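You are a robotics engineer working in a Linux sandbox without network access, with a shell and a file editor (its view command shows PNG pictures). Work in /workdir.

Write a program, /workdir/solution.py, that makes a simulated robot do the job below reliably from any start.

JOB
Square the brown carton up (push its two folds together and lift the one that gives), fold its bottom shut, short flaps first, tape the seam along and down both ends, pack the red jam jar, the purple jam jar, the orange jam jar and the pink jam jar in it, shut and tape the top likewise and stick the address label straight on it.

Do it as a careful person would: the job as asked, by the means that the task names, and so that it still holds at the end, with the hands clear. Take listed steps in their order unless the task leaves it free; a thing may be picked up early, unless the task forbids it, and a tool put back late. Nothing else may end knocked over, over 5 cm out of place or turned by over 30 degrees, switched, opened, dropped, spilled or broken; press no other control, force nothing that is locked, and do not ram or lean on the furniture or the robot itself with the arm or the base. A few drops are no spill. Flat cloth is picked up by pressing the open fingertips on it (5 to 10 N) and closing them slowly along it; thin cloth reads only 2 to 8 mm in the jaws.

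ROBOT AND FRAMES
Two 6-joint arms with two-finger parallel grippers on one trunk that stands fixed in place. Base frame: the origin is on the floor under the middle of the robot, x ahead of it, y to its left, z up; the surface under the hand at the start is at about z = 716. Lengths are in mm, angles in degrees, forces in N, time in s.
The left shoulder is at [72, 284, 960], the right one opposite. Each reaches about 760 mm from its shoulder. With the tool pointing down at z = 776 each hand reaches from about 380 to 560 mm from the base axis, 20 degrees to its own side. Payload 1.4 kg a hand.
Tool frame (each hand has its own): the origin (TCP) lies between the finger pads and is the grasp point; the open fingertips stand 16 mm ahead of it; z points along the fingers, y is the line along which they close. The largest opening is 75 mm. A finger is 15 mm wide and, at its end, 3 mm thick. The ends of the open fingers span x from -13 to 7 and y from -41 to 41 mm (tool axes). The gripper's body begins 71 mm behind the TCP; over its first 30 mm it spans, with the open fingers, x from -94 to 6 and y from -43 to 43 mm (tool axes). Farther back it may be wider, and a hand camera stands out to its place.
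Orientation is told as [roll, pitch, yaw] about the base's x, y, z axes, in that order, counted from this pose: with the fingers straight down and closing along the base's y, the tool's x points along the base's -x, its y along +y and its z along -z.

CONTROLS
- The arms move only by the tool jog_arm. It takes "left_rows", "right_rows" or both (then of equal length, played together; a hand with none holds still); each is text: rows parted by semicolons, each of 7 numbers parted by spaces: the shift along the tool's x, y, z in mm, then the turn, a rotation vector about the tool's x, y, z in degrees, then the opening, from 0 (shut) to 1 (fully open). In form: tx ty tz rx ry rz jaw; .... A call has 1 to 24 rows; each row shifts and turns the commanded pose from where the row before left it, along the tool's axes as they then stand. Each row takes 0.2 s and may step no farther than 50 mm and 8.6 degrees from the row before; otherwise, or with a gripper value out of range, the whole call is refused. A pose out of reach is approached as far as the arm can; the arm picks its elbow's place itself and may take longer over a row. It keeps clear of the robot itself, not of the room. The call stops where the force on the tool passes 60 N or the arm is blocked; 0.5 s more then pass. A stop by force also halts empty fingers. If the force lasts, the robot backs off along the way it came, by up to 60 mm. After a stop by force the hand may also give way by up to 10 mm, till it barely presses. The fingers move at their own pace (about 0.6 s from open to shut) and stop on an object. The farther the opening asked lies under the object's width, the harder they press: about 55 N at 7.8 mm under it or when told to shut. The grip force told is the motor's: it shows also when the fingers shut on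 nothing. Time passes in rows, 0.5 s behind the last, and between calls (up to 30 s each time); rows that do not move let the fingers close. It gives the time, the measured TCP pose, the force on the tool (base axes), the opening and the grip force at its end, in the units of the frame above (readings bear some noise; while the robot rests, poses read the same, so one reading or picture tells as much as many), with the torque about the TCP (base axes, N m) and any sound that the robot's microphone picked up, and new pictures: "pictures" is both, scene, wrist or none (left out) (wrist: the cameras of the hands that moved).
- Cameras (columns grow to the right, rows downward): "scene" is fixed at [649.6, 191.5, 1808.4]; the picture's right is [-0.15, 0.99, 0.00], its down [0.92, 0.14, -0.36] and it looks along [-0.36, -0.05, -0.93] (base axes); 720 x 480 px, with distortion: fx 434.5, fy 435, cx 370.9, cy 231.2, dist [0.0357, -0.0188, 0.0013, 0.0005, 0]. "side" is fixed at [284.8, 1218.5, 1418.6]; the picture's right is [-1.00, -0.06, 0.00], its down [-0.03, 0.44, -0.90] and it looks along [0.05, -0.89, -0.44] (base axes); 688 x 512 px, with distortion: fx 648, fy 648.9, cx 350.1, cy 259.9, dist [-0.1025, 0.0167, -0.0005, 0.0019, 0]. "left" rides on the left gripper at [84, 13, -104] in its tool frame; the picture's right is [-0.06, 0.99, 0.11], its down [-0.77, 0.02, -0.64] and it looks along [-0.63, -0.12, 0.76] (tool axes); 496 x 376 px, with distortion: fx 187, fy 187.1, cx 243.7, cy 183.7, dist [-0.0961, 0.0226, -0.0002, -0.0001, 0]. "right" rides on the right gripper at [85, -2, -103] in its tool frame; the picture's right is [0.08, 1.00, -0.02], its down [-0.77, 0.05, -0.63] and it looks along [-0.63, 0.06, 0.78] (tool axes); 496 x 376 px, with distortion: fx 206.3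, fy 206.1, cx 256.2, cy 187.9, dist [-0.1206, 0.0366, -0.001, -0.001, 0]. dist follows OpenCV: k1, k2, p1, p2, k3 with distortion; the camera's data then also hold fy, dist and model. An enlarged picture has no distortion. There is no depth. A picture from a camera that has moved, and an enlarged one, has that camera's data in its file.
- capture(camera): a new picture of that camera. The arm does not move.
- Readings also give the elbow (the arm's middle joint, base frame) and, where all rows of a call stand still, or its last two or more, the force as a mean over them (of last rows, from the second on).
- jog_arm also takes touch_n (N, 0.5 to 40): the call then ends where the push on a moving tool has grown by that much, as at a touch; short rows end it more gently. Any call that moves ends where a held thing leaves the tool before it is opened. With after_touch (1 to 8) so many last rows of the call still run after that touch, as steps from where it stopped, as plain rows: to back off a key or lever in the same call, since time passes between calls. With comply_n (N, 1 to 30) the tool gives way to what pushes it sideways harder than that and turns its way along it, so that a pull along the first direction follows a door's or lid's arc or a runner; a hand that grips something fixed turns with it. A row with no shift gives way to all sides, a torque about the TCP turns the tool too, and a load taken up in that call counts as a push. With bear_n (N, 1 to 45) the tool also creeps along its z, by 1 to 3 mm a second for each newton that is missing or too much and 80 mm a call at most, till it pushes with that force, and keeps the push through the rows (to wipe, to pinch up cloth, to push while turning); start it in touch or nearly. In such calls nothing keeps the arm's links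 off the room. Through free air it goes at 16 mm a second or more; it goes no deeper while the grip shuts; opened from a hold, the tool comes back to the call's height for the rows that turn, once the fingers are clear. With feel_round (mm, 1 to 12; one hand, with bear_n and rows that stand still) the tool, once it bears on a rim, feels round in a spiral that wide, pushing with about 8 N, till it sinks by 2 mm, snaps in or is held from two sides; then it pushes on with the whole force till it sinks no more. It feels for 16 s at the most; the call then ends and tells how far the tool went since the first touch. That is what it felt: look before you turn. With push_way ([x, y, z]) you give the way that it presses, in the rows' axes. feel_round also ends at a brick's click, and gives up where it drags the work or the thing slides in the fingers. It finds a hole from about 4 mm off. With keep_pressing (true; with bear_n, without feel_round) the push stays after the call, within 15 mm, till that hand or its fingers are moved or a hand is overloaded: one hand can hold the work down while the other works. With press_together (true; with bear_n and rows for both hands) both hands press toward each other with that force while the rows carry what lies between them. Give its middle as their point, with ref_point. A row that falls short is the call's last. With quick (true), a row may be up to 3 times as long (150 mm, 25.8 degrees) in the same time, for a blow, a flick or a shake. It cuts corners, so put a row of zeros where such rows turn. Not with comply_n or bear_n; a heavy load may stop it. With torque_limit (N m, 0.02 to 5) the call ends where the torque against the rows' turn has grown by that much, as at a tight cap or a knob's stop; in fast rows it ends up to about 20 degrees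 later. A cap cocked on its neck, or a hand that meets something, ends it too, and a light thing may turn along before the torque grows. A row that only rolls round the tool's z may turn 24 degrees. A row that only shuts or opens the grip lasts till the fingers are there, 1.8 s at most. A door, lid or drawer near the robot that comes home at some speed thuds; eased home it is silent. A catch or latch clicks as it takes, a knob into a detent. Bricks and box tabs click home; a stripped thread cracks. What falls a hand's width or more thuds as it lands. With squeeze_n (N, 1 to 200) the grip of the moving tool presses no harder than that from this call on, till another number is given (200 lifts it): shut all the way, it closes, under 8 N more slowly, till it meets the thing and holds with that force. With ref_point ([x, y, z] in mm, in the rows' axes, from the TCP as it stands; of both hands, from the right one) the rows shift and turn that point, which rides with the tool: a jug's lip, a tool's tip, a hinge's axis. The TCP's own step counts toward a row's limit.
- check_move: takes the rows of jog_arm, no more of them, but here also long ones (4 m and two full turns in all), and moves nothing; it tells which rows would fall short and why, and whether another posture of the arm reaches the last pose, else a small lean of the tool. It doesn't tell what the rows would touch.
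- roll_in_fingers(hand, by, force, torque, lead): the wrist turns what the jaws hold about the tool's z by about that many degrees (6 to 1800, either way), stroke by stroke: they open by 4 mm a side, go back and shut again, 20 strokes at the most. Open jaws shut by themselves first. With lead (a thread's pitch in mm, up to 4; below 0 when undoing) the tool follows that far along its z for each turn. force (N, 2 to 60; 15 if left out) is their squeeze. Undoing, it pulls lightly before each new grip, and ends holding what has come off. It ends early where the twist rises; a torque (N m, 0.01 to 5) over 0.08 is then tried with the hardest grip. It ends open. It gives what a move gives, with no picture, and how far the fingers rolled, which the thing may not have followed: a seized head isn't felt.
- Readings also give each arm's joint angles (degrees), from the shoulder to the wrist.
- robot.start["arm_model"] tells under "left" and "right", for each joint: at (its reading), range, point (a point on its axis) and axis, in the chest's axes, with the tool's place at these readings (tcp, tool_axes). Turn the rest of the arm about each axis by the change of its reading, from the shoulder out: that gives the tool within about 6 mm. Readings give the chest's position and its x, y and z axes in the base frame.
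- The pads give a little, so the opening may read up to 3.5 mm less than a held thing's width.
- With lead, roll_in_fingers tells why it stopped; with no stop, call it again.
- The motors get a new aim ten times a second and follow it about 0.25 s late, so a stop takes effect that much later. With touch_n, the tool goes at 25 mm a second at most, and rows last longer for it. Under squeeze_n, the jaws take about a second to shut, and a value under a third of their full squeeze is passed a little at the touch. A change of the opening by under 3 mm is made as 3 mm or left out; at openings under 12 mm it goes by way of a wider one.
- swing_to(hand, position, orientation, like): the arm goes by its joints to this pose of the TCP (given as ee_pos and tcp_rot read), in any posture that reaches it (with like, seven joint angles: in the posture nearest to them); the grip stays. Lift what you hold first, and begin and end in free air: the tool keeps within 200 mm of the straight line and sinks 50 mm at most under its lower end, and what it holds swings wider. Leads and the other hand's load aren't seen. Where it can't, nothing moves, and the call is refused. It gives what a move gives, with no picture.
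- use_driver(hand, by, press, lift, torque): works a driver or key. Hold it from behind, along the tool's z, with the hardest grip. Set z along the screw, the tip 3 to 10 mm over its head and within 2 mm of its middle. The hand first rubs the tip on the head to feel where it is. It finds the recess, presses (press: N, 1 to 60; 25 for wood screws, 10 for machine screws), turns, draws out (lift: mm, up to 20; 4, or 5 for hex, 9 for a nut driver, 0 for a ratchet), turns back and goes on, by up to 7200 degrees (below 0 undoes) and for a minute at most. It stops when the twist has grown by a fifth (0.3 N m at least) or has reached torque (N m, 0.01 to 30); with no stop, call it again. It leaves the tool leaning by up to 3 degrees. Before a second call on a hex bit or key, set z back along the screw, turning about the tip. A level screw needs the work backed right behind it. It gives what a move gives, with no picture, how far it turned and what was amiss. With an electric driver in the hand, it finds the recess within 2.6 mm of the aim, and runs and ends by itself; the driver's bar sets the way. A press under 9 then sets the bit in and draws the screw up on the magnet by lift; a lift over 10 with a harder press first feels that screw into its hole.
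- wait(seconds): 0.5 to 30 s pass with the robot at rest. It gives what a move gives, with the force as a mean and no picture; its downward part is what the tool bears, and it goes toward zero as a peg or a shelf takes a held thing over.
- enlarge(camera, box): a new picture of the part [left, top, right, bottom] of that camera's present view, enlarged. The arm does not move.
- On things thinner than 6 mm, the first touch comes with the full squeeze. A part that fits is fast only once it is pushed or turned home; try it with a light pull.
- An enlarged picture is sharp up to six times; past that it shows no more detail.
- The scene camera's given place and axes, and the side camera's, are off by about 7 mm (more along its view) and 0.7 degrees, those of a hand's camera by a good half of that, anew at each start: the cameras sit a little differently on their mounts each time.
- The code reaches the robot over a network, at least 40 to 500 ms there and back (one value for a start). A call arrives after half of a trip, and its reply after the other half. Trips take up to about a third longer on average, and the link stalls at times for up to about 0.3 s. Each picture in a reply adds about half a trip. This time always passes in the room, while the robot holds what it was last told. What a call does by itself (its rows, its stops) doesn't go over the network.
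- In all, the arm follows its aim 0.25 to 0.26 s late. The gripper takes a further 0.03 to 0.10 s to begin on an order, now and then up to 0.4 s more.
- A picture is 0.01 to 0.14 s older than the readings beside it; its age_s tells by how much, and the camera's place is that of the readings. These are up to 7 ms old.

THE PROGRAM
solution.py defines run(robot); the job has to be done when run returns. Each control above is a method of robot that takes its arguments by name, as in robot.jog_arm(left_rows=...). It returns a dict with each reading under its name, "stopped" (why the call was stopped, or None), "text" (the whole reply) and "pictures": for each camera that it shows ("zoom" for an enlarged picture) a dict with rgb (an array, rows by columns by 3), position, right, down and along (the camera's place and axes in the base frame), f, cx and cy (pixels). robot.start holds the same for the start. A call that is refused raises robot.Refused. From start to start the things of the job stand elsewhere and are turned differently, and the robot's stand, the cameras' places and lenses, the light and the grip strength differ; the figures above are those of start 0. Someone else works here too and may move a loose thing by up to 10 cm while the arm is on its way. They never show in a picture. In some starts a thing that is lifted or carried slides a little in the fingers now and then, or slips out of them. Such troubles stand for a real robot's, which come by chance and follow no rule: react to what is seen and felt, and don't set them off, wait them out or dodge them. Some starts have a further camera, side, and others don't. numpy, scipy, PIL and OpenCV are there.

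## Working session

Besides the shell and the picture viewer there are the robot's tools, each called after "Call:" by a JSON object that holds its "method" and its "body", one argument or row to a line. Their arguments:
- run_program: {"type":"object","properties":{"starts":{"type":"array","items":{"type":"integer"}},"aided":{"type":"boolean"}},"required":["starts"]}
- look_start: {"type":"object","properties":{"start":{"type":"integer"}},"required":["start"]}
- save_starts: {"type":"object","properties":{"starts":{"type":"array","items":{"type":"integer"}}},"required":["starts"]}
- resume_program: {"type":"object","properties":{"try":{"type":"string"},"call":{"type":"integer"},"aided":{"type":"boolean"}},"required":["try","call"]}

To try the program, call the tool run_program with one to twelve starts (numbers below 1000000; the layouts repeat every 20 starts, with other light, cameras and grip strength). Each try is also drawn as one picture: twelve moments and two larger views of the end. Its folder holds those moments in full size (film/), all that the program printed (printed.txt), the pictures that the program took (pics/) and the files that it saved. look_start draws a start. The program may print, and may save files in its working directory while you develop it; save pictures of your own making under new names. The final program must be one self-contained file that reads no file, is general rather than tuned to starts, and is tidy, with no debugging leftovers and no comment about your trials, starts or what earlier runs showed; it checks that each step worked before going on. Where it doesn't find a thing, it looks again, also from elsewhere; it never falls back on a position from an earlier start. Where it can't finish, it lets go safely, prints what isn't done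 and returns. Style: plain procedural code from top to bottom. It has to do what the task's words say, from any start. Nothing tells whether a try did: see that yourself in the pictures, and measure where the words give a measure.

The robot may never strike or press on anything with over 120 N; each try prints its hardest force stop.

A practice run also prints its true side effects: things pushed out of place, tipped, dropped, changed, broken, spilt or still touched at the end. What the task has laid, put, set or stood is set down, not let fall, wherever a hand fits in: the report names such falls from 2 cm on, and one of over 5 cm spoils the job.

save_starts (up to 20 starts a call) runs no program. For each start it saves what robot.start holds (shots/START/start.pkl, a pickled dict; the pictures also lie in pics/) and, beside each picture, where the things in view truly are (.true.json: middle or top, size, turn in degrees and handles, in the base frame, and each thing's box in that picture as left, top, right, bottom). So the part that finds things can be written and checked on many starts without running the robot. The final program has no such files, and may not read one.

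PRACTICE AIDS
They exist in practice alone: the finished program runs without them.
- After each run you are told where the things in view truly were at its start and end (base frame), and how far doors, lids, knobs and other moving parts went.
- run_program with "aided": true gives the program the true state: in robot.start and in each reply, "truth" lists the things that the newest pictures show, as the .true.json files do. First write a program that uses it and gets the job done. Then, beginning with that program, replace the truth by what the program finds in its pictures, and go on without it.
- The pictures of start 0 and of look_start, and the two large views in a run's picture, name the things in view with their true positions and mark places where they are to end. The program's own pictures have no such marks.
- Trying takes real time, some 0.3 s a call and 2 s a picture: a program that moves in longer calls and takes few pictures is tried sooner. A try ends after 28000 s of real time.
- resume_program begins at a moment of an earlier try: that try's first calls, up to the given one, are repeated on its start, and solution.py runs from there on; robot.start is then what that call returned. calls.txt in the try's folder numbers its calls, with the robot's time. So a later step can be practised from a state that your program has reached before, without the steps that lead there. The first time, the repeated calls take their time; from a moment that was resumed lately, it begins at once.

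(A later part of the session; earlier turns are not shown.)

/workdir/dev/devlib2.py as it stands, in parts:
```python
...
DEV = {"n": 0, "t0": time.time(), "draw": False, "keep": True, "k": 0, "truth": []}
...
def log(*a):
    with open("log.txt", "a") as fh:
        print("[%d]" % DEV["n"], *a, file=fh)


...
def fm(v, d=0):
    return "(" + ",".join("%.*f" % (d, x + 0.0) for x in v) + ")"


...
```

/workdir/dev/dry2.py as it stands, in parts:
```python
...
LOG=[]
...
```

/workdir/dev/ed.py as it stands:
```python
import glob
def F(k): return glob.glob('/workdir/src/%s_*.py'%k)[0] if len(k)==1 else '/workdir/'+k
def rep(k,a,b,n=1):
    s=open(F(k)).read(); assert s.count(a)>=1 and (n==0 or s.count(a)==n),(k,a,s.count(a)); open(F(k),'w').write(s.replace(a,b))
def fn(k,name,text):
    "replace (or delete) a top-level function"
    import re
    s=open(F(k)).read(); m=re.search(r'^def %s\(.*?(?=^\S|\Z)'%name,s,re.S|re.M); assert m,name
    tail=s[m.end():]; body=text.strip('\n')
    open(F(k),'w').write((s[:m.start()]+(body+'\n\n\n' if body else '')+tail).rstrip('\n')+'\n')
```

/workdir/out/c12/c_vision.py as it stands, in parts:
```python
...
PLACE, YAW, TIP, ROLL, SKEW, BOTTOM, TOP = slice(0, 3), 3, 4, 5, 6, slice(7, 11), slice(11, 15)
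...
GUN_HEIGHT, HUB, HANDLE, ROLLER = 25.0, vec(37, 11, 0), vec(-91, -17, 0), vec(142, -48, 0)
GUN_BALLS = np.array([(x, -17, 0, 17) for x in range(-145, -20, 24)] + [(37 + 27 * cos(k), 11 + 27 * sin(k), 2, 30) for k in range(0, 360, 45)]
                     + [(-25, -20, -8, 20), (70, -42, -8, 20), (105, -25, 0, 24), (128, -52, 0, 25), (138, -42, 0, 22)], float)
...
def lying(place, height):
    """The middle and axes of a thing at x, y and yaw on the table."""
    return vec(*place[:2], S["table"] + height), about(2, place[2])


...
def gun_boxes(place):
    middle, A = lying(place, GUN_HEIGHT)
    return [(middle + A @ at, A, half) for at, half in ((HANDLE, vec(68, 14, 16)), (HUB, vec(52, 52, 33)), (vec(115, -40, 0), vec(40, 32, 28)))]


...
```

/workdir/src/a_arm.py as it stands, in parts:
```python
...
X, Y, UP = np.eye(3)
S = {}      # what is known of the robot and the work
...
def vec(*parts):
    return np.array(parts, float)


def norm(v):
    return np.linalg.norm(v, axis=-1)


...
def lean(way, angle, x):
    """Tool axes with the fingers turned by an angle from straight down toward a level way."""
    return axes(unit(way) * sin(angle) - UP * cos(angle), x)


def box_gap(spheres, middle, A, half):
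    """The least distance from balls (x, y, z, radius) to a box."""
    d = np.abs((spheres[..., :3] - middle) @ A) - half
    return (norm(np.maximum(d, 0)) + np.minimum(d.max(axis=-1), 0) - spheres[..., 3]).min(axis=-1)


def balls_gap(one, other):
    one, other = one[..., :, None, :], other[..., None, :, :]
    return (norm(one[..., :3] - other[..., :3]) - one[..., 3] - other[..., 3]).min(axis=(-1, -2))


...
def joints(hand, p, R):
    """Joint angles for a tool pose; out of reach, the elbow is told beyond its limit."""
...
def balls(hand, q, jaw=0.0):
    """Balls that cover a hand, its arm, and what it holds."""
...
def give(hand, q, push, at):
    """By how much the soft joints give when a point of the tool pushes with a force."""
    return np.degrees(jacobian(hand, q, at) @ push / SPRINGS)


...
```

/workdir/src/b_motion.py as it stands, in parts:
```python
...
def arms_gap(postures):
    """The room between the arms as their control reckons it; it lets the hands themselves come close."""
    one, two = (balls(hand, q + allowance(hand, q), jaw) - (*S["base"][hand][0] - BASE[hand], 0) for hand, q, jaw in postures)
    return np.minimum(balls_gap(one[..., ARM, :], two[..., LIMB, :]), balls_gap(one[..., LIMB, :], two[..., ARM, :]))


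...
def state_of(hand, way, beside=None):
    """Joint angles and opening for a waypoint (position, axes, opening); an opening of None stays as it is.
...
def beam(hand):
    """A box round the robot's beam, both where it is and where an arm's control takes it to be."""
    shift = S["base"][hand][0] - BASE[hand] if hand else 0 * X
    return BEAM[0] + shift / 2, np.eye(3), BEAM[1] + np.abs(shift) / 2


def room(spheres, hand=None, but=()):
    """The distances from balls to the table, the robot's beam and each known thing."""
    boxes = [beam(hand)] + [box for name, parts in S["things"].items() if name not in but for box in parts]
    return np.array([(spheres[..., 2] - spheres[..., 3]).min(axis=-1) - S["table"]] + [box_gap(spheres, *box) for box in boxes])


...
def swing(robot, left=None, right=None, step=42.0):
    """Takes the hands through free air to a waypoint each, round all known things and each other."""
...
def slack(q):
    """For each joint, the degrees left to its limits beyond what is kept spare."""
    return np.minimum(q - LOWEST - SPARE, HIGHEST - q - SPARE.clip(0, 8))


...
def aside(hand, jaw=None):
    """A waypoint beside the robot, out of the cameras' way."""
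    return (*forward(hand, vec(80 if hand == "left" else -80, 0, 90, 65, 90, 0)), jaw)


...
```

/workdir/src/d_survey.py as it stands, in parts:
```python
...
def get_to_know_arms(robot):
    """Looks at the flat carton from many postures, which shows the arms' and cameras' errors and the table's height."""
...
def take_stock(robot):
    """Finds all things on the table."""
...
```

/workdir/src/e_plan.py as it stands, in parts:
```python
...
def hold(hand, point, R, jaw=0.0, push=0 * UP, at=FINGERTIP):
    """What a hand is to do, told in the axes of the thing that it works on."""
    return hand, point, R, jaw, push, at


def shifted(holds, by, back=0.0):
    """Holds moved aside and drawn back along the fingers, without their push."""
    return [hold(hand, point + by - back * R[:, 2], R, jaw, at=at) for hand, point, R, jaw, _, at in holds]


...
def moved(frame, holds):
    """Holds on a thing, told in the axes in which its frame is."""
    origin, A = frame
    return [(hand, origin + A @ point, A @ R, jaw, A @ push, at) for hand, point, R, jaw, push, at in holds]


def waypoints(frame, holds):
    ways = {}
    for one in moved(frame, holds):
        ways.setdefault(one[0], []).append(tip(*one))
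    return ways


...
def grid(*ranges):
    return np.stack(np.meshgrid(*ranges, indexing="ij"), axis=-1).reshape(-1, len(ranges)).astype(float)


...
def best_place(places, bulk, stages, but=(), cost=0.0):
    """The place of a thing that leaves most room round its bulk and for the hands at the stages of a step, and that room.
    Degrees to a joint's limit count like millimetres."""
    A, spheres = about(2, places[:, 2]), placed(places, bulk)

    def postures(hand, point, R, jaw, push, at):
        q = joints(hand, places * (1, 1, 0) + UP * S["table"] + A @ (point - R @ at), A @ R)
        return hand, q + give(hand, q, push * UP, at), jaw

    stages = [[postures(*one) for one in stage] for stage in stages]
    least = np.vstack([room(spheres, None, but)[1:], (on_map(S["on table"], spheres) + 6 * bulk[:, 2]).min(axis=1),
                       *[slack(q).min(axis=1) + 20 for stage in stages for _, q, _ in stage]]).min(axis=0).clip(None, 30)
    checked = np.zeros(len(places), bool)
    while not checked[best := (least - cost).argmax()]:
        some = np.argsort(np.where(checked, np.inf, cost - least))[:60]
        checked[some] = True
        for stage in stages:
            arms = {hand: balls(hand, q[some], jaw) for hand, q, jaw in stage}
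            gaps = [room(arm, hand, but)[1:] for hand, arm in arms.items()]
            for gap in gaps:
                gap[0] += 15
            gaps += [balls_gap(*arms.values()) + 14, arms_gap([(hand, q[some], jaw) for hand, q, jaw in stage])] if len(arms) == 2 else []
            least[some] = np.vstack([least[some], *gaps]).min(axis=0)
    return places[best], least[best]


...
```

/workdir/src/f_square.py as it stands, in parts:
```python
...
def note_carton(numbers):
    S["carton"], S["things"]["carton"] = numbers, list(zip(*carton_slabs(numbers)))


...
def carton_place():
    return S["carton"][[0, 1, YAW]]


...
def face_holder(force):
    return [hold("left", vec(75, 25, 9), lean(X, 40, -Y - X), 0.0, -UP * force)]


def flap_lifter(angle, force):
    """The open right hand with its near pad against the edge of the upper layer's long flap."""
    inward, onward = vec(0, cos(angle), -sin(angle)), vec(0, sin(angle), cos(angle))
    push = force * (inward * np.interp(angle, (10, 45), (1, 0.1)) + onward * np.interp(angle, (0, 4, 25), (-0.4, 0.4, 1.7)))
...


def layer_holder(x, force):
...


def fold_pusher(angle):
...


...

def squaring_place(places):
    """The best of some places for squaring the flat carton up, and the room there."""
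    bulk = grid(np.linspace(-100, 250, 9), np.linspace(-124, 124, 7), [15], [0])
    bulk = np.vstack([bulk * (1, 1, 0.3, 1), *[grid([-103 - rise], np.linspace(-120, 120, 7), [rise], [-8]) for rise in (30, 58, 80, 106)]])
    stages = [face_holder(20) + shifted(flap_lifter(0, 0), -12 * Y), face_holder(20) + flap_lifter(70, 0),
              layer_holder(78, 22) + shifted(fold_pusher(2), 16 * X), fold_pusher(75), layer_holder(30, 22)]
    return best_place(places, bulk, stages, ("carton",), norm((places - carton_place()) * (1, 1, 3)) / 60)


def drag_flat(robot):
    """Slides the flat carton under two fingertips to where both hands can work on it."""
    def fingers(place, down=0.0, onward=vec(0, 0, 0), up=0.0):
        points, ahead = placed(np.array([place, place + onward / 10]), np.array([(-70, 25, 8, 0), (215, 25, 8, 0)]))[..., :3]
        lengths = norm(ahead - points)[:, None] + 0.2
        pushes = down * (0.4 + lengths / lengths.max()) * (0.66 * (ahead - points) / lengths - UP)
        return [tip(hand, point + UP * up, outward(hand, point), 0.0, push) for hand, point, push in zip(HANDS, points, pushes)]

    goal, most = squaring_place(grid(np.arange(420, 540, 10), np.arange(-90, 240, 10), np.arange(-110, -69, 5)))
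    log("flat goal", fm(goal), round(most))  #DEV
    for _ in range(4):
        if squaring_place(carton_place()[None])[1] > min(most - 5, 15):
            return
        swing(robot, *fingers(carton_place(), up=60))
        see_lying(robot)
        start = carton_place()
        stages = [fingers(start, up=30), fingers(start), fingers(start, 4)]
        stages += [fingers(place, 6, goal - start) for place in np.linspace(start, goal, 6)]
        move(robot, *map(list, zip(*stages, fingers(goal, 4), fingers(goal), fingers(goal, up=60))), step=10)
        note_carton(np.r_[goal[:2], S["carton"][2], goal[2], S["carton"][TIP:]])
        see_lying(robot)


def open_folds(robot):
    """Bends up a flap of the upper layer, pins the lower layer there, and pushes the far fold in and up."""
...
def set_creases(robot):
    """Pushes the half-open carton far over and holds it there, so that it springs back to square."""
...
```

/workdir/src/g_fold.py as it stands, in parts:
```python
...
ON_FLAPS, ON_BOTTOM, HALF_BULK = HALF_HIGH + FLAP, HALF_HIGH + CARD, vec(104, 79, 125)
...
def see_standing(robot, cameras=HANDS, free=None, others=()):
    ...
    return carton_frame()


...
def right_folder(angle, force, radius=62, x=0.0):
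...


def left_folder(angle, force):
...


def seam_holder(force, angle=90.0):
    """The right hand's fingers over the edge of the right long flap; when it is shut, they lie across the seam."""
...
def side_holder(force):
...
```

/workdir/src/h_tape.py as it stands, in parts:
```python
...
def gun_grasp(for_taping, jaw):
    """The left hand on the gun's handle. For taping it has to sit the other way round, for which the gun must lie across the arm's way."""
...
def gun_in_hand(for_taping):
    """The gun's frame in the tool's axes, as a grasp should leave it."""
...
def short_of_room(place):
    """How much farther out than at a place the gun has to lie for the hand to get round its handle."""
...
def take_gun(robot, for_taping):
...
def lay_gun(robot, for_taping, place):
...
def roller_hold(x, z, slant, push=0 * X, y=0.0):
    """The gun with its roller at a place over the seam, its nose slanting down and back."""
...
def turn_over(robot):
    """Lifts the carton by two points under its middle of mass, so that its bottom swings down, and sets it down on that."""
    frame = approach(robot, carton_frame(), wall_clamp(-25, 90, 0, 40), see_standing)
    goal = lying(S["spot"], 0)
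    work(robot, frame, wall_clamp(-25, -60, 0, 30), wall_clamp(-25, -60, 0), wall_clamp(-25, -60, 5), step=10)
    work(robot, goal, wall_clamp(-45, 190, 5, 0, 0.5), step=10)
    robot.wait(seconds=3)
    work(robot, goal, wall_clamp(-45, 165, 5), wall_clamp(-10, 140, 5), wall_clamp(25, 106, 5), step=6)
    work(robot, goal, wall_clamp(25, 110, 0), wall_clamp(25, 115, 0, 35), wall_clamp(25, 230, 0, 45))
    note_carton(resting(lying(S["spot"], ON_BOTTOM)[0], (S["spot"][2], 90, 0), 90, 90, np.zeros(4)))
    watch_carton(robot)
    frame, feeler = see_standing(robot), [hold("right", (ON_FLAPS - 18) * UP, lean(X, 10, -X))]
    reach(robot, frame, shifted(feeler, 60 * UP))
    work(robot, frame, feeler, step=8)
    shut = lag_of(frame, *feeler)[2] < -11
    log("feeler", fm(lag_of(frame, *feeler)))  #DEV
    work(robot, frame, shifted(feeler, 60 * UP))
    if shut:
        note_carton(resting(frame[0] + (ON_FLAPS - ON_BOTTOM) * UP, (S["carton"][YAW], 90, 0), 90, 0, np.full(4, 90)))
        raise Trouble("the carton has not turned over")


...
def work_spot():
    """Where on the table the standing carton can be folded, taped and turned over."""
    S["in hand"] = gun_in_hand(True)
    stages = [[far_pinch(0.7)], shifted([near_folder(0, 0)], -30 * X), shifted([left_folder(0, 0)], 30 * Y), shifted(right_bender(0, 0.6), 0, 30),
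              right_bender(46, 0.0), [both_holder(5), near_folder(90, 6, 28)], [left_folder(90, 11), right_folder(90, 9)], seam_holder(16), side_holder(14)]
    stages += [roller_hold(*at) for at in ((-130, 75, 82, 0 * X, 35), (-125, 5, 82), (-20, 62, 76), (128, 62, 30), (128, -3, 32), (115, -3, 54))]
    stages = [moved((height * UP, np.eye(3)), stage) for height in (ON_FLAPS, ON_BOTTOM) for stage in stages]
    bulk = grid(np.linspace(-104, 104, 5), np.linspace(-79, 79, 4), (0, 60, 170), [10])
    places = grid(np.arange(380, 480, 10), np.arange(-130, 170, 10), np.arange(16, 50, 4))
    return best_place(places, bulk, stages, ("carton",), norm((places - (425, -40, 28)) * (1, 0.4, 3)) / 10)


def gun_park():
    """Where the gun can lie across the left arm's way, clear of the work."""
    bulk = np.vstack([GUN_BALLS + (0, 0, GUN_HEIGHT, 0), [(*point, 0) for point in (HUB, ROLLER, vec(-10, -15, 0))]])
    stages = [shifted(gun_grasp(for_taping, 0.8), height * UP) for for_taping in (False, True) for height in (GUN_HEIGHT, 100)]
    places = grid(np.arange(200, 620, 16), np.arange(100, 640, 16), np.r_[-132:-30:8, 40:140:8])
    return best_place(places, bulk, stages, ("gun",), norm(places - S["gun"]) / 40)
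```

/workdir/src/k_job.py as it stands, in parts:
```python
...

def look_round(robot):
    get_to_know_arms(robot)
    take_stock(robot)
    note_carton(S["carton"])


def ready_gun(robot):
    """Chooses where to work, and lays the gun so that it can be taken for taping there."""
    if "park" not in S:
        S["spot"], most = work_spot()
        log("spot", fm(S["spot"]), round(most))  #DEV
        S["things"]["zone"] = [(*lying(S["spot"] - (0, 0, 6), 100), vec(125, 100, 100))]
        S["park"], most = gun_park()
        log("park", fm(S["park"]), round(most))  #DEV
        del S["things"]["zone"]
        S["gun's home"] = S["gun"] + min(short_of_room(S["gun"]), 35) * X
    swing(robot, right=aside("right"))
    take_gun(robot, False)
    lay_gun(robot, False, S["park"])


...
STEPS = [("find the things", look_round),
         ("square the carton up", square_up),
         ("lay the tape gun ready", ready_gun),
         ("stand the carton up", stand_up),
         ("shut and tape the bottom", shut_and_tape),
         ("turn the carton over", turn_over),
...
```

```bash
cd /workdir && cat > /tmp/t1.txt <<'E'
G=grid(np.arange(420, 540, 10), np.arange(-90, 240, 10), np.arange(-110, -69, 5))
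g,m=squaring_place(G)
LOG.append("flat %s gun %s sq %s %d"%(fm(carton_place()),fm(S["gun"]),fm(g),m))
S["spot"],most=work_spot()
S["things"]["zone"] = [(*lying(S["spot"] - (0, 0, 6), 100), vec(125, 100, 100))]
o,A=lying(g,60)
S["things"]["zone"].append((o+A@vec(20,0,0),A,vec(235,130,60)))
p,pm=gun_park()
LOG.append("park %s %d"%(fm(p),pm))
del S["things"]["zone"]
S["things"]["gun"]=gun_boxes(p)
g,m=squaring_place(G)
LOG.append("sq %s %d"%(fm(g),m))
E
dev/dr /tmp/t1.txt 260
```

```text
0 6s flat (368,45,-121) gun (326,261,-4) sq (470,-90,-75) 23 park (472,324,64) 30 sq (470,-90,-75) 23
1 5s flat (469,-81,-97) gun (476,178,-3) sq (490,-70,-70) 10 park (328,244,40) 30 sq (480,-30,-75) 30
2 5s flat (497,113,-115) gun (529,320,-0) sq (520,70,-70) 16 park (392,452,-76) 30 sq (520,120,-80) 28
3 5s flat (339,14,-114) gun (347,213,-2) sq (440,-80,-70) 14 park (552,356,72) 30 sq (440,-80,-70) 14
4 6s flat (323,46,-90) gun (373,246,3) sq (490,-20,-80) 30 park (296,340,-84) 30 sq (490,-20,-80) 30
5 6s flat (459,176,-98) gun (459,368,1) sq (500,160,-90) 6 park (296,564,-44) 30 sq (510,210,-85) 18
6 6s flat (403,58,-77) gun (466,324,4) sq (480,110,-85) 13 park (328,500,-36) 30 sq (490,140,-75) 30
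7 6s flat (424,-53,-115) gun (455,195,-5) sq (490,-30,-90) 13 park (328,308,-92) 30 sq (500,-30,-80) 30
8 6s flat (490,57,-92) gun (458,306,-5) sq (490,60,-95) 17 park (280,356,-76) 30 sq (490,60,-70) 26
9 5s flat (432,83,-81) gun (477,274,6) sq (490,80,-95) 8 park (312,436,-68) 30 sq (490,140,-70) 21
10 6s flat (359,188,-88) gun (390,392,2) sq (510,190,-80) 3 park (248,468,-52) 28 sq (460,210,-70) 9
11 5s flat (348,8,-93) gun (368,205,-20) sq (460,-80,-75) 13 park (232,468,-52) 30 sq (450,-60,-70) 20
12 5s flat (438,-87,-86) gun (474,164,-3) sq (470,-70,-85) 11 park (568,468,-44) 25 sq (480,-50,-75) 30
13 6s flat (337,91,-99) gun (351,285,0) sq (450,130,-85) -7 park (504,580,-36) 28 sq (430,120,-70) -1
14 6s flat (450,-1,-76) gun (477,208,15) sq (490,0,-95) 11 park (312,308,56) 30 sq (520,40,-75) 26
15 5s flat (505,59,-69) gun (488,294,-2) sq (490,40,-95) 25 park (376,436,-36) 30 sq (500,100,-75) 30
16 6s flat (425,0,-97) gun (469,214,5) sq (470,-10,-95) 12 park (312,324,56) 30 sq (490,40,-70) 30
17 6s flat (413,-34,-88) gun (424,188,2) sq (470,-20,-85) 4 park (568,404,-68) 30 sq (470,0,-70) 30
18 5s flat (427,99,-111) gun (421,279,2) sq (460,90,-90) -3 park (296,484,-36) 30 sq (510,140,-90) 30
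19 6s flat (441,155,-85) gun (483,379,-6) sq (490,170,-95) 2 park (296,580,-52) 25 sq (510,210,-85) 19
```

```bash
cd /workdir && python3 - <<'E'
exec(open('dev/ed.py').read())
fn('k','ready_gun','''
def ready_gun(robot):
    """Lays the gun out of the work's way, and so that it can be taken for taping."""
    take_gun(robot, False)
    lay_gun(robot, False, S["park"])
''')
fn('k','look_round','''
def look_round(robot):
    """Finds all things, and chooses where the carton is to stand and the gun to lie in the meantime."""
    get_to_know_arms(robot)
    take_stock(robot)
    note_carton(S["carton"])
    S["spot"], most = work_spot()
    log("spot", fm(S["spot"]), round(most))  #DEV
    S["park"], most = gun_park()
    log("park", fm(S["park"]), round(most))  #DEV
    S["gun's home"] = S["gun"] + min(short_of_room(S["gun"]), 35) * X
''')
fn('h','gun_park','''
def gun_park():
    """Where the gun can lie across the left arm's way, clear of the carton as it is squared up and as it stands."""
    bulk = np.vstack([GUN_BALLS + (0, 0, GUN_HEIGHT, 0), [(*point, 0) for point in (HUB, ROLLER, vec(-10, -15, 0))]])
    stages = [shifted(gun_grasp(for_taping, 0.8), height * UP) for for_taping in (False, True) for height in (GUN_HEIGHT, 100)]
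    places = grid(np.arange(200, 620, 16), np.arange(100, 640, 16), np.r_[-132:-30:8, 40:140:8])
    del S["things"]["gun"]
    middle, A = lying(squaring_place()[0], 60)
    S["things"]["work"] = [(middle + 20 * A[:, 0], A, vec(235, 130, 60)), (*lying(S["spot"] - (0, 0, 6), 100), vec(125, 100, 100))]
    best = best_place(places, bulk, stages, (), norm(places - S["gun"]) / 40)
    S["things"].update(work=[], gun=gun_boxes(S["gun"]))
    return best
''')
rep('f','''def squaring_place(places):
    """The best of some places for squaring the flat carton up, and the room there."""''','''def squaring_place(places=grid(np.arange(420, 540, 10), np.arange(-90, 240, 10), np.arange(-110, -69, 5))):
    """The best of some places for squaring the flat carton up, and the room there."""''')
rep('f','squaring_place(grid(np.arange(420, 540, 10), np.arange(-90, 240, 10), np.arange(-110, -69, 5)))','squaring_place()')
rep('h','''    frame, feeler = see_standing(robot), [hold("right", (ON_FLAPS - 18) * UP, lean(X, 10, -X))]
''','''    frame, feeler = see_standing(robot), [hold("right", vec(-35, -20, ON_FLAPS - 18), lean(X, 15, -X))]
    swing(robot, aside("left"))
''')
s=open('dev/whole.txt').read()
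s=s.replace('''g,m=squaring_place(grid(np.arange(420, 540, 10), np.arange(-90, 240, 10), np.arange(-110, -69, 5)))
note_carton(np.r_[g[:2],S["carton"][2],g[2],0,0,90,0,0,-34,np.zeros(5)])
''','''get_to_know_arms=take_stock=lambda r:None
def square(robot):
    drag_flat(robot); open_folds(robot); set_creases(robot); S["carton"][SKEW]=90; note_carton(S["carton"])
''').replace('(ready_gun,stand_up','(look_round,ready_gun,square,stand_up')
open('dev/whole.txt','w').write(s)
E
dev/dr dev/whole.txt 330
```

```text
0 19s |loo spot (410,-20,40) 29 park (472,324,64) 30 |rea g34 [7]BEAM left 1 |squ [15]flat goal (470,-90,-75) 23 |sta pinch left 60 0 20 |shu [89]ARMS 0 [90]ARMS 0 [91]ARMS 1 [92]ARMS 3 |tur [111]~lean l 20 |shu [161]ARMS -5 [162]ARMS -5 |ret g108 |sti
1 18s |loo spot (430,-40,28) 30 park (392,372,-84) 30 |rea g93 |squ [10]flat goal (490,-20,-80) 30 |sta pinch left 52 5 20 |shu |tur |shu |ret g26 |sti
2 24s |loo spot (440,-10,32) 26 park (376,548,-44) 30 |rea g31 |squ [10]flat goal (520,150,-85) 30 |sta pinch right 52 15 15 |shu [87]ARMS 8 [88]ARMS 8 |tur |shu |ret g135 |sti
3 24s |loo spot (410,-30,36) 30 park (552,356,72) 30 |rea g19 |squ [11]flat goal (440,-80,-70) 14 |sta pinch left 68 0 20 |shu [86]ARMS 5 [87]ARMS 10 [88]ARMS 7 [89]ARMS 8 |tur |shu [159]ARMS 2 [160]ARMS 2 |ret g86 |sti
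4 14s |loo spot (410,-40,32) 30 park (296,340,-92) 30 |rea g38 |squ [10]flat goal (490,-20,-80) 30 |sta pinch left 52 5 20 |shu |tur |shu [159]ARMS 9 [160]ARMS 9 |ret g114 |sti
5 26s |loo spot (420,70,36) 29 park (296,596,-44) 30 |rea g28 |squ [10]flat goal (510,210,-85) 18 [30]~lean r 18 |sta pinch right 60 10 17 |shu |tur |shu |ret g100 |sti
6 16s |loo spot (420,0,28) 30 park (328,516,-36) 30 |rea g91 |squ [10]flat goal (490,140,-75) 30 |sta pinch left 52 15 20 |shu |tur |shu |ret g132 |sti
7 14s |loo spot (430,-40,28) 30 park (328,324,-92) 30 |rea g69 |squ [10]flat goal (500,-30,-80) 30 |sta pinch left 52 5 20 |shu |tur |shu |ret g49 |sti
8 15s |loo spot (420,-40,32) 30 park (280,388,-60) 30 |rea g91 |squ [10]flat goal (490,70,-75) 30 |sta pinch left 52 10 20 |shu |tur |shu |ret g151 |sti
9 19s |loo spot (430,20,28) 30 park (296,388,80) 30 |rea g26 |squ [10]flat goal (470,140,-70) 15 |sta pinch left 60 5 20 |shu |tur |shu |ret g62 |sti
10 25s |loo spot (410,130,32) 21 park (232,548,-60) 14 |rea g43 |squ [10]flat goal (460,210,-70) 9 [31]~lean r 18 |sta pinch left 52 15 19 |shu [81]LIMIT left [ 34.7 -34.2 117.4  75.  172.2  35.4] [82]LIMIT left [ 34.7 -34.2 117.4  75.  172.2  35.4] |tur |shu |ret g85 |sti
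11 31s |loo spot (400,-60,40) 23 park (232,468,-52) 30 |rea g53 |squ [11]flat goal (450,-60,-70) 20 |sta pinch left 60 0 20 |shu [85]HANDS -18 [85]ARMS -6 [86]HANDS -18 [86]ARMS -1 [87]ARMS -12 [88]ARMS -12 |tur |shu [156]ARMS 7 [157]ARMS 7 [159]ARMS -2 [160]ARMS -2 |ret g84 |sti
12 15s |loo spot (430,-40,28) 30 park (568,468,-44) 25 |rea g90 |squ [10]flat goal (480,-50,-75) 30 |sta pinch left 52 0 20 |shu |tur |shu |ret g13 |sti
13 18s |loo spot (400,20,40) 30 park (504,580,-36) 29 |rea g29 |squ [11]flat goal (430,120,-70) -1 |sta pinch left 68 5 20 |shu |tur [110]~lean l 20 |shu |ret g90 |sti
14 16s |loo spot (440,-30,32) 28 park (376,436,-68) 30 |rea g36 |squ [10]flat goal (480,40,-70) 30 |sta pinch left 52 0 20 |shu |tur |shu |ret g39 |sti
15 15s |loo spot (450,-10,32) 27 park (360,484,-36) 30 |rea g80 |squ [10]flat goal (500,100,-75) 30 |sta pinch left 44 10 20 |shu [83]ARMS -1 [84]ARMS -1 |tur |shu |ret g108 |sti
16 14s |loo spot (440,-30,32) 30 park (392,436,-52) 30 |rea g49 |squ [10]flat goal (490,30,-85) 30 |sta pinch left 44 15 18 |shu |tur |shu |ret g49 |sti
17 14s |loo spot (420,-40,28) 30 park (584,372,-68) 30 |rea g60 |squ [10]flat goal (470,0,-70) 30 |sta pinch left 60 0 20 |shu |tur |shu |ret g49 |sti
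18 23s |loo spot (410,0,28) 30 park (280,324,80) 30 |rea g9 |squ [10]flat goal (450,150,-75) 5 |sta pinch left 60 15 20 |shu |tur |shu |ret g93 |sti
19 28s |loo spot (440,90,32) 24 park (296,596,-52) 25 |rea g67 |squ [10]flat goal (510,210,-85) 19 [30]~lean r 19 |sta pinch right 68 10 15 |shu |tur |shu |ret g93 |sti
```

```bash
cd /workdir && cat > /tmp/t1.txt <<'E'
get_to_know_arms=take_stock=lambda r:None
look_round(robot)
del S["things"]["gun"]
g,m=squaring_place(); LOG.append("nogun %s %d"%(fm(g),m))
S["things"]["gun"]=gun_boxes(S["park"])
stages = [face_holder(20) + shifted(flap_lifter(0, 0), -12 * Y), face_holder(20) + flap_lifter(70, 0),
              layer_holder(78, 22) + shifted(fold_pusher(2), 16 * X), fold_pusher(75), layer_holder(30, 22)]
for i,st in enumerate(stages):
  for h,pt,R,j,_,at in moved(lying(g,0),st):
    q=joints(h,pt-R@at,R); B=balls(h,q,j)
    for n,bs in S["things"].items():
        if n!="carton" and bs:
            v=min(box_gap(B,*b) for b in bs)
            if v<15: LOG.append("%d%s:%s %d"%(i,h[0],n,v))
    if slack(q).min()+20<15: LOG.append("%d%s slack %s"%(i,h[0],fm(q)))
    if box_gap(B,*beam(h))<0: LOG.append("%d%s beam %d"%(i,h[0],box_gap(B,*beam(h))))
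E
python3 dev/dry2.py "$(cat /tmp/t1.txt)" "[3,9,10,13,18]"
```

```text
3 5s [0]spot (410,-30,36) 30 [0]park (552,356,72) 30 nogun (440,-80,-70) 14
9 4s [0]spot (430,20,28) 30 [0]park (296,388,80) 30 nogun (520,140,-90) 30
10 5s [0]spot (410,130,32) 21 [0]park (232,548,-60) 14 nogun (460,210,-70) 9 2r:tray 14 3r slack (38,70,22,84,75,18)
13 5s [0]spot (400,20,40) 30 [0]park (504,580,-36) 29 nogun (430,120,-70) -1 2r:tray 3 2r:jars 6
18 4s [0]spot (410,0,28) 30 [0]park (280,324,80) 30 nogun (510,140,-90) 30
```

```bash
cd /workdir && cat >> /tmp/t1.txt <<'E'
LOG.append(str(squaring_place(g[None])))
LOG.append(str(squaring_place()))
LOG.append(str(short_of_room(S["gun"])))
E
python3 dev/dry2.py "$(cat /tmp/t1.txt)" "[9,18]"; grep -n "def gun_boxes" -A6 src/c_vision.py; grep -n "GUN_BALLS =" -A3 src/*.py
```

```text
9 6s [0]spot (430,20,28) 30 [0]park (296,388,80) 30 nogun (520,140,-90) 30 (array([520., 140., -90.]), np.float64(-10.110895072037186)) (array([470., 140., -70.]), np.float64(15.280636652002599)) 0
18 6s [0]spot (410,0,28) 30 [0]park (280,324,80) 30 nogun (510,140,-90) 30 (array([510., 140., -90.]), np.float64(-12.75605907183342)) (array([450., 150., -75.]), np.float64(4.67237786746049)) 0
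302:def gun_boxes(place):
303-    middle, A = lying(place, GUN_HEIGHT)
304-    return [(middle + A @ at, A, half) for at, half in ((HANDLE, vec(68, 14, 16)), (HUB, vec(52, 52, 33)), (vec(115, -40, 0), vec(40, 32, 28)))]
305-
306-
307-def find_gun(robot, view):
308-    def shape(x, y):
src/c_vision.py:275:GUN_BALLS = np.array([(x, -17, 0, 17) for x in range(-145, -20, 24)] + [(37 + 27 * cos(k), 11 + 27 * sin(k), 2, 30) for k in range(0, 360, 45)]
src/c_vision.py-276-                     + [(-25, -20, -8, 20), (70, -42, -8, 20), (105, -25, 0, 24), (128, -52, 0, 25), (138, -42, 0, 22)], float)
src/c_vision.py-277-FEEDER_HEIGHT, TRAY_FLOOR = 75.0, 5.5
src/c_vision.py-278-JAR_SHAPE = 2.84       # a jar's height over its lid's radius
```

```bash
cd /workdir && python3 - <<'E'
exec(open('dev/ed.py').read())
rep('e','''        return hand, q + give(hand, q, push * UP, at), jaw
''','''        return hand, q, q + give(hand, q, push * UP, at), jaw
''')
rep('e','for stage in stages for _, q, _ in stage]]','for stage in stages for _, _, q, _ in stage]]')
rep('e','''            arms = {hand: balls(hand, q[some], jaw) for hand, q, jaw in stage}
            gaps = [room(arm, hand, but)[1:] for hand, arm in arms.items()]
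            for gap in gaps:
                gap[0] += 15
            gaps += [balls_gap(*arms.values()) + 14, arms_gap([(hand, q[some], jaw) for hand, q, jaw in stage])] if len(arms) == 2 else []
''','''            arms, asked = [balls(hand, q[some], jaw) for hand, q, _, jaw in stage], [(hand, q[some], jaw) for hand, _, q, jaw in stage]
            gaps = [room(arm, None, but)[2:] for arm in arms] + [box_gap(balls(*one), *beam(one[0])) + 15 for one in asked]
            gaps += [balls_gap(*arms) + 14, arms_gap(asked)] if len(arms) == 2 else []
''')
rep('h','''    stages += [roller_hold(*at) for at in ((-130, 75, 82, 0 * X, 35), (-125, 5, 82), (-20, 62, 76), (128, 62, 30), (128, -3, 32), (115, -3, 54))]
''','''    stages += [roller_hold(*at) for at in ((-130, 75, 82, 0 * X, 35), (-20, 62, 76), (128, 62, 30), (128, -3, 32), (115, -3, 54))]
    stages += [roller_hold(-125, 5, 82) + seam_holder(16)]
''')
rep('h','[left_folder(90, 11), right_folder(90, 9)], seam_holder(16), side_holder(14)]','[left_folder(90, 11), right_folder(90, 9)], side_holder(14)]')
E
dev/dr dev/whole.txt 330
```

```text
0 20s |loo spot (410,-20,40) 29 park (472,324,64) 30 |rea g34 [7]BEAM left 1 |squ [15]flat goal (470,-90,-75) 23 |sta pinch left 60 0 20 |shu [89]ARMS 0 [90]ARMS 0 [91]ARMS 1 [92]ARMS 3 |tur [111]~lean l 20 |shu [161]ARMS -5 [162]ARMS -5 |ret g108 |sti
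1 19s |loo spot (430,-40,28) 30 park (392,372,-84) 30 |rea g93 |squ [10]flat goal (490,-20,-80) 30 |sta pinch left 52 5 20 |shu |tur |shu |ret g26 |sti
2 25s |loo spot (440,-10,32) 28 park (376,548,-44) 30 |rea g31 |squ [10]flat goal (520,150,-85) 30 |sta pinch right 52 15 15 |shu [87]ARMS 8 [88]ARMS 8 |tur |shu |ret g135 |sti
3 29s |loo spot (410,-30,36) 30 park (552,356,72) 30 |rea g19 |squ [11]flat goal (440,-80,-70) 14 |sta pinch left 68 0 20 |shu [86]ARMS 5 [87]ARMS 10 [88]ARMS 7 [89]ARMS 8 |tur |shu [159]ARMS 2 [160]ARMS 2 |ret g86 |sti
4 19s |loo spot (410,-40,32) 30 park (296,340,-92) 30 |rea g38 |squ [10]flat goal (490,20,-80) 30 |sta pinch left 44 5 20 |shu |tur |shu [158]ARMS 9 [159]ARMS 9 |ret g114 |sti
5 31s |loo spot (420,10,28) 30 park (296,596,-44) 30 |rea g28 |squ [10]flat goal (510,210,-85) 18 [30]~lean r 18 |sta pinch right 52 15 20 |shu |tur |shu |ret g166 |sti
6 20s |loo spot (430,-40,28) 30 park (328,516,-36) 30 |rea g91 |squ [10]flat goal (490,140,-75) 30 |sta pinch left 52 15 20 |shu |tur |shu |ret g173 |sti
7 16s |loo spot (430,-40,28) 30 park (328,324,-92) 30 |rea g69 |squ [10]flat goal (500,-10,-85) 30 |sta pinch left 44 10 20 |shu |tur |shu |ret g49 |sti
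8 23s |loo spot (420,-40,32) 30 park (280,388,-60) 30 |rea g91 |squ [10]flat goal (500,80,-90) 30 |sta pinch right 52 10 15 |shu |tur |shu |ret g151 |sti
9 22s |loo spot (430,-40,28) 30 park (296,388,80) 30 |rea g26 |squ [10]flat goal (520,140,-90) 30 |sta pinch right 52 15 20 |shu |tur |shu |ret g121 |sti
10 26s |loo spot (400,70,36) 28 park (232,548,-60) 14 |rea g43 |squ [10]flat goal (460,210,-70) 9 [31]~lean r 18 |sta pinch left 52 15 19 |shu |tur [107]~lean l 18 |shu |ret g130 |sti
11 30s |loo spot (390,-60,40) 21 park (232,468,-52) 30 |rea g53 |squ [11]flat goal (450,-60,-70) 20 |sta pinch left 60 0 20 |shu [85]HANDS -15 [85]ARMS -2 [86]HANDS -16 [86]ARMS 4 [87]ARMS -11 [88]ARMS -11 |tur [108]~lean l 19 |shu [159]ARMS 4 [160]ARMS 4 |ret g79 |sti
12 17s |loo spot (430,-40,28) 30 park (568,468,-44) 25 |rea g90 |squ [10]flat goal (480,-50,-75) 30 |sta pinch left 52 0 20 |shu |tur |shu |ret g13 |sti
13 23s |loo spot (400,20,40) 30 park (504,580,-36) 29 |rea g29 |squ [11]flat goal (430,120,-70) -1 |sta pinch left 68 5 20 |shu |tur [110]~lean l 20 |shu |ret g90 |sti
14 20s |loo spot (440,-30,32) 28 park (376,436,-68) 30 |rea g36 |squ [10]flat goal (480,40,-70) 30 |sta pinch left 52 0 20 |shu |tur |shu |ret g39 |sti
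15 18s |loo spot (450,-10,32) 27 park (360,484,-36) 30 |rea g80 |squ [10]flat goal (500,100,-75) 30 |sta pinch left 44 10 20 |shu [83]ARMS -1 [84]ARMS -1 |tur |shu |ret g108 |sti
16 18s |loo spot (440,-30,32) 30 park (392,436,-52) 30 |rea g49 |squ [10]flat goal (490,30,-85) 30 |sta pinch left 44 15 18 |shu |tur |shu |ret g49 |sti
17 18s |loo spot (420,-40,28) 30 park (584,372,-68) 30 |rea g60 |squ [10]flat goal (470,0,-70) 30 |sta pinch left 60 0 20 |shu |tur |shu |ret g49 |sti
18 24s |loo spot (420,-40,32) 30 park (280,324,80) 30 |rea g9 |squ [10]flat goal (510,140,-90) 30 |sta pinch right 60 10 16 |shu |tur |shu |ret g129 |sti
19 29s |loo spot (440,30,28) 28 park (296,596,-52) 25 |rea g67 |squ [10]flat goal (510,210,-85) 19 [30]~lean r 19 |sta pinch right 68 15 19 |shu |tur |shu |ret g157 |sti
```

```bash
cd /workdir && cat > /tmp/t1.txt <<'E'
get_to_know_arms=take_stock=lambda r:None
look_round(robot)
S["in hand"] = gun_in_hand(True)
for H in (ON_FLAPS,ON_BOTTOM):
  for at in ((-100,90,82,0*X,70),(-135,75,82,0*X,35),(-135,40,82),(-135,7,82),(-125,5,82),(-115,7,82,(5,0,0)),(-115,42,82,(5,0,1)),(-87,62,82,(.5,0,-6)),(-25,62,76,(.5,0,-6))):
    W=waypoints(lying(S["spot"],H),roller_hold(*at)+seam_holder(16)); Q={h:state_of(h,w[0]) for h,w in W.items()}
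    raw=[(h,(q:=joints(h,pt-R@a,R))+give(h,q,pu*UP,a),j) for h,pt,R,j,pu,a in moved(lying(S["spot"],H),roller_hold(*at)+seam_holder(16))]
    LOG.append("%s:%d/%d"%(at[:2],arms_gap([(h,q[:6],q[6]) for h,q in Q.items()]),arms_gap(raw)))
E
python3 dev/dry2.py "$(cat /tmp/t1.txt)" "[0,11,15,3]"
```

```text
0 5s [0]spot (410,-20,40) 29 [0]park (472,324,64) 30 (-100, 90):64/64 (-135, 75):28/28 (-135, 40):7/7 (-135, 7):25/25 (-125, 5):29/29 (-115, 7):39/30 (-115, 42):23/3 (-87, 62):41/40 (-25, 62):87/87 (-100, 90):70/70 (-135, 75):34/34 (-135, 40):27/27 (-135, 7):38/38 (-125, 5):43/43 (-115, 7):48/43 (-115, 42):34/30 (-87, 62):47/47 (-25, 62):89/90
11 4s [0]spot (390,-60,40) 21 [0]park (232,468,-52) 30 (-100, 90):57/57 (-135, 75):18/18 (-135, 40):12/12 (-135, 7):20/20 (-125, 5):22/22 (-115, 7):31/23 (-115, 42):21/12 (-87, 62):31/30 (-25, 62):87/86 (-100, 90):72/72 (-135, 75):42/42 (-135, 40):20/20 (-135, 7):30/33 (-125, 5):38/38 (-115, 7):50/42 (-115, 42):29/26 (-87, 62):49/48 (-25, 62):90/89
15 3s [0]spot (450,-10,32) 27 [0]park (360,484,-36) 30 (-100, 90):80/80 (-135, 75):37/37 (-135, 40):9/9 (-135, 7):30/30 (-125, 5):33/33 (-115, 7):46/34 (-115, 42):30/8 (-87, 62):53/52 (-25, 62):83/83 (-100, 90):78/78 (-135, 75):44/44 (-135, 40):33/33 (-135, 7):41/41 (-125, 5):42/42 (-115, 7):50/44 (-115, 42):35/25 (-87, 62):56/55 (-25, 62):85/86
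3 4s [0]spot (410,-30,36) 30 [0]park (552,356,72) 30 (-100, 90):66/66 (-135, 75):30/30 (-135, 40):21/21 (-135, 7):31/31 (-125, 5):32/32 (-115, 7):42/33 (-115, 42):31/12 (-87, 62):43/42 (-25, 62):82/83 (-100, 90):75/75 (-135, 75):45/45 (-135, 40):35/35 (-135, 7):45/45 (-125, 5):46/46 (-115, 7):50/45 (-115, 42):38/32 (-87, 62):51/51 (-25, 62):84/84
```

```bash
cd /workdir && cat > /tmp/t1.txt <<'E'
get_to_know_arms=take_stock=lambda r:None
look_round(robot)
S["in hand"] = gun_in_hand(True)
for x,F in ((30,16),(50,16),(30,12),(50,12),(10,16)):
  o=[]
  for H in (ON_FLAPS,ON_BOTTOM):
    v=[]
    for at in [(-135,z,82) for z in range(7,70,8)]+[(-115,z,82,(5,0,1)) for z in range(7,70,8)]:
      W=waypoints(lying(S["spot"],H),roller_hold(*at)+[right_folder(90,F,87,x)]); Q={h:state_of(h,w[0]) for h,w in W.items()}
      v.append(arms_gap([(h,q[:6],q[6]) for h,q in Q.items()]))
    o.append("%d@%d"%(min(v),np.argmin(v)))
  LOG.append("x%d F%d %s |"%(x,F," ".join(o)))
E
python3 dev/dry2.py "$(cat /tmp/t1.txt)" "[0,11,15,3,1]"
```

```text
0 5s [0]spot (410,-20,40) 29 [0]park (472,324,64) 30 x30 F16 0@7 15@7 | x50 F16 -7@5 0@7 | x30 F12 2@7 20@7 | x50 F12 -6@6 3@7 | x10 F16 6@7 30@7 |
11 4s [0]spot (390,-60,40) 21 [0]park (232,468,-52) 30 x30 F16 2@7 14@7 | x50 F16 -15@7 5@7 | x30 F12 4@7 16@7 | x50 F12 -11@7 7@7 | x10 F16 11@7 23@7 |
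15 4s [0]spot (450,-10,32) 27 [0]park (360,484,-36) 30 x30 F16 2@7 19@7 | x50 F16 0@6 6@7 | x30 F12 3@7 24@7 | x50 F12 0@7 9@7 | x10 F16 11@7 32@7 |
3 5s [0]spot (410,-30,36) 30 [0]park (552,356,72) 30 x30 F16 4@7 28@7 | x50 F16 0@7 12@7 | x30 F12 8@7 31@7 | x50 F12 0@7 17@7 | x10 F16 13@7 33@7 |
1 4s [0]spot (430,-40,28) 30 [0]park (392,372,-84) 30 x30 F16 18@7 38@15 | x50 F16 13@7 27@15 | x30 F12 21@7 44@15 | x50 F12 15@7 32@15 | x10 F16 26@7 47@7 |
```

```bash
cd /workdir && python3 - <<'E'
exec(open('dev/ed.py').read())
rep('h','''((-130, 75, 82, 0 * X, 35), (-20, 62, 76),''','''((-130, 75, 82, 0 * X, 35), (-125, 5, 82), (-20, 62, 76),''')
rep('h','''roller_hold(-125, 5, 82) + seam_holder(16)''','''roller_hold(-113, 48, 82) + seam_holder(16)''')
s=open('src/k_job.py').read()
s=s.replace('''         ("square the carton up", square_up),
         ("lay the tape gun ready", ready_gun),
''','''         ("lay the tape gun ready", ready_gun),
         ("square the carton up", square_up),
''')
open('src/k_job.py','w').write(s)
E
dev/dr dev/whole.txt 330 | sed 's/park[^|]*|/|/; s/|rea.*|sta/|sta/'
```

```text
0 21s |loo spot (410,20,36) 25 |sta pinch left 60 0 20 |shu |tur [112]~lean l 18 |shu |ret g82 |sti
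1 20s |loo spot (430,-40,28) 30 |sta pinch left 52 5 20 |shu |tur |shu |ret g26 |sti
2 24s |loo spot (440,10,32) 24 |sta pinch right 60 15 15 |shu |tur |shu |ret g115 |sti
3 24s |loo spot (400,-30,36) 23 |sta pinch left 68 0 20 |shu [88]ARMS 6 [89]ARMS 7 |tur |shu [159]ARMS 6 [160]ARMS 6 |ret g80 |sti
4 15s |loo spot (410,0,32) 30 |sta pinch left 44 5 20 |shu |tur |shu |ret g80 |sti
5 25s |loo spot (420,10,28) 30 |sta pinch right 52 15 20 |shu |tur |shu |ret g166 |sti
6 17s |loo spot (420,-30,28) 30 |sta pinch left 52 15 20 |shu |tur |shu |ret g162 |sti
7 16s |loo spot (420,-30,28) 30 |sta pinch left 44 10 20 |shu |tur |shu |ret g36 |sti
8 27s |loo spot (420,-40,32) 30 |sta pinch right 52 10 15 |shu |tur |shu |ret g151 |sti
9 23s |loo spot (430,-20,28) 30 |sta pinch right 52 15 20 |shu |tur |shu |ret g102 |sti
10 27s |loo spot (400,70,36) 28 |sta pinch left 52 15 19 |shu |tur [107]~lean l 18 |shu |ret g130 |sti
11 31s |loo spot (380,-50,36) 16 |sta pinch left 60 0 20 |shu [87]ARMS 5 [88]ARMS 5 |tur [108]~lean l 21 |shu |ret g72 |sti
12 14s |loo spot (430,-40,28) 30 |sta pinch left 52 0 20 |shu |tur |shu |ret g13 |sti
13 18s |loo spot (400,20,40) 30 |sta pinch left 68 5 20 |shu |tur [110]~lean l 20 |shu |ret g90 |sti
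14 16s |loo spot (440,0,32) 28 |sta pinch left 52 0 20 |shu |tur |shu |ret g12 |sti
15 15s |loo spot (450,30,32) 25 |sta pinch left 44 10 20 |shu [83]ARMS 9 [84]ARMS 9 |tur |shu |ret g68 |sti
16 15s |loo spot (440,-30,32) 30 |sta pinch left 44 15 18 |shu |tur |shu |ret g49 |sti
17 15s |loo spot (410,-30,28) 30 |sta pinch left 60 0 20 |shu |tur |shu |ret g36 |sti
18 27s |loo spot (420,-40,32) 30 |sta pinch right 60 10 16 |shu |tur |shu |ret g129 |sti
19 31s |loo spot (440,30,28) 28 |sta pinch right 68 15 19 |shu |tur |shu |ret g157 |sti
```

```bash
cd /workdir && ./mk && mkdir -p out/c13a && cp src/* out/c13a/
```

```text
(no output)
```

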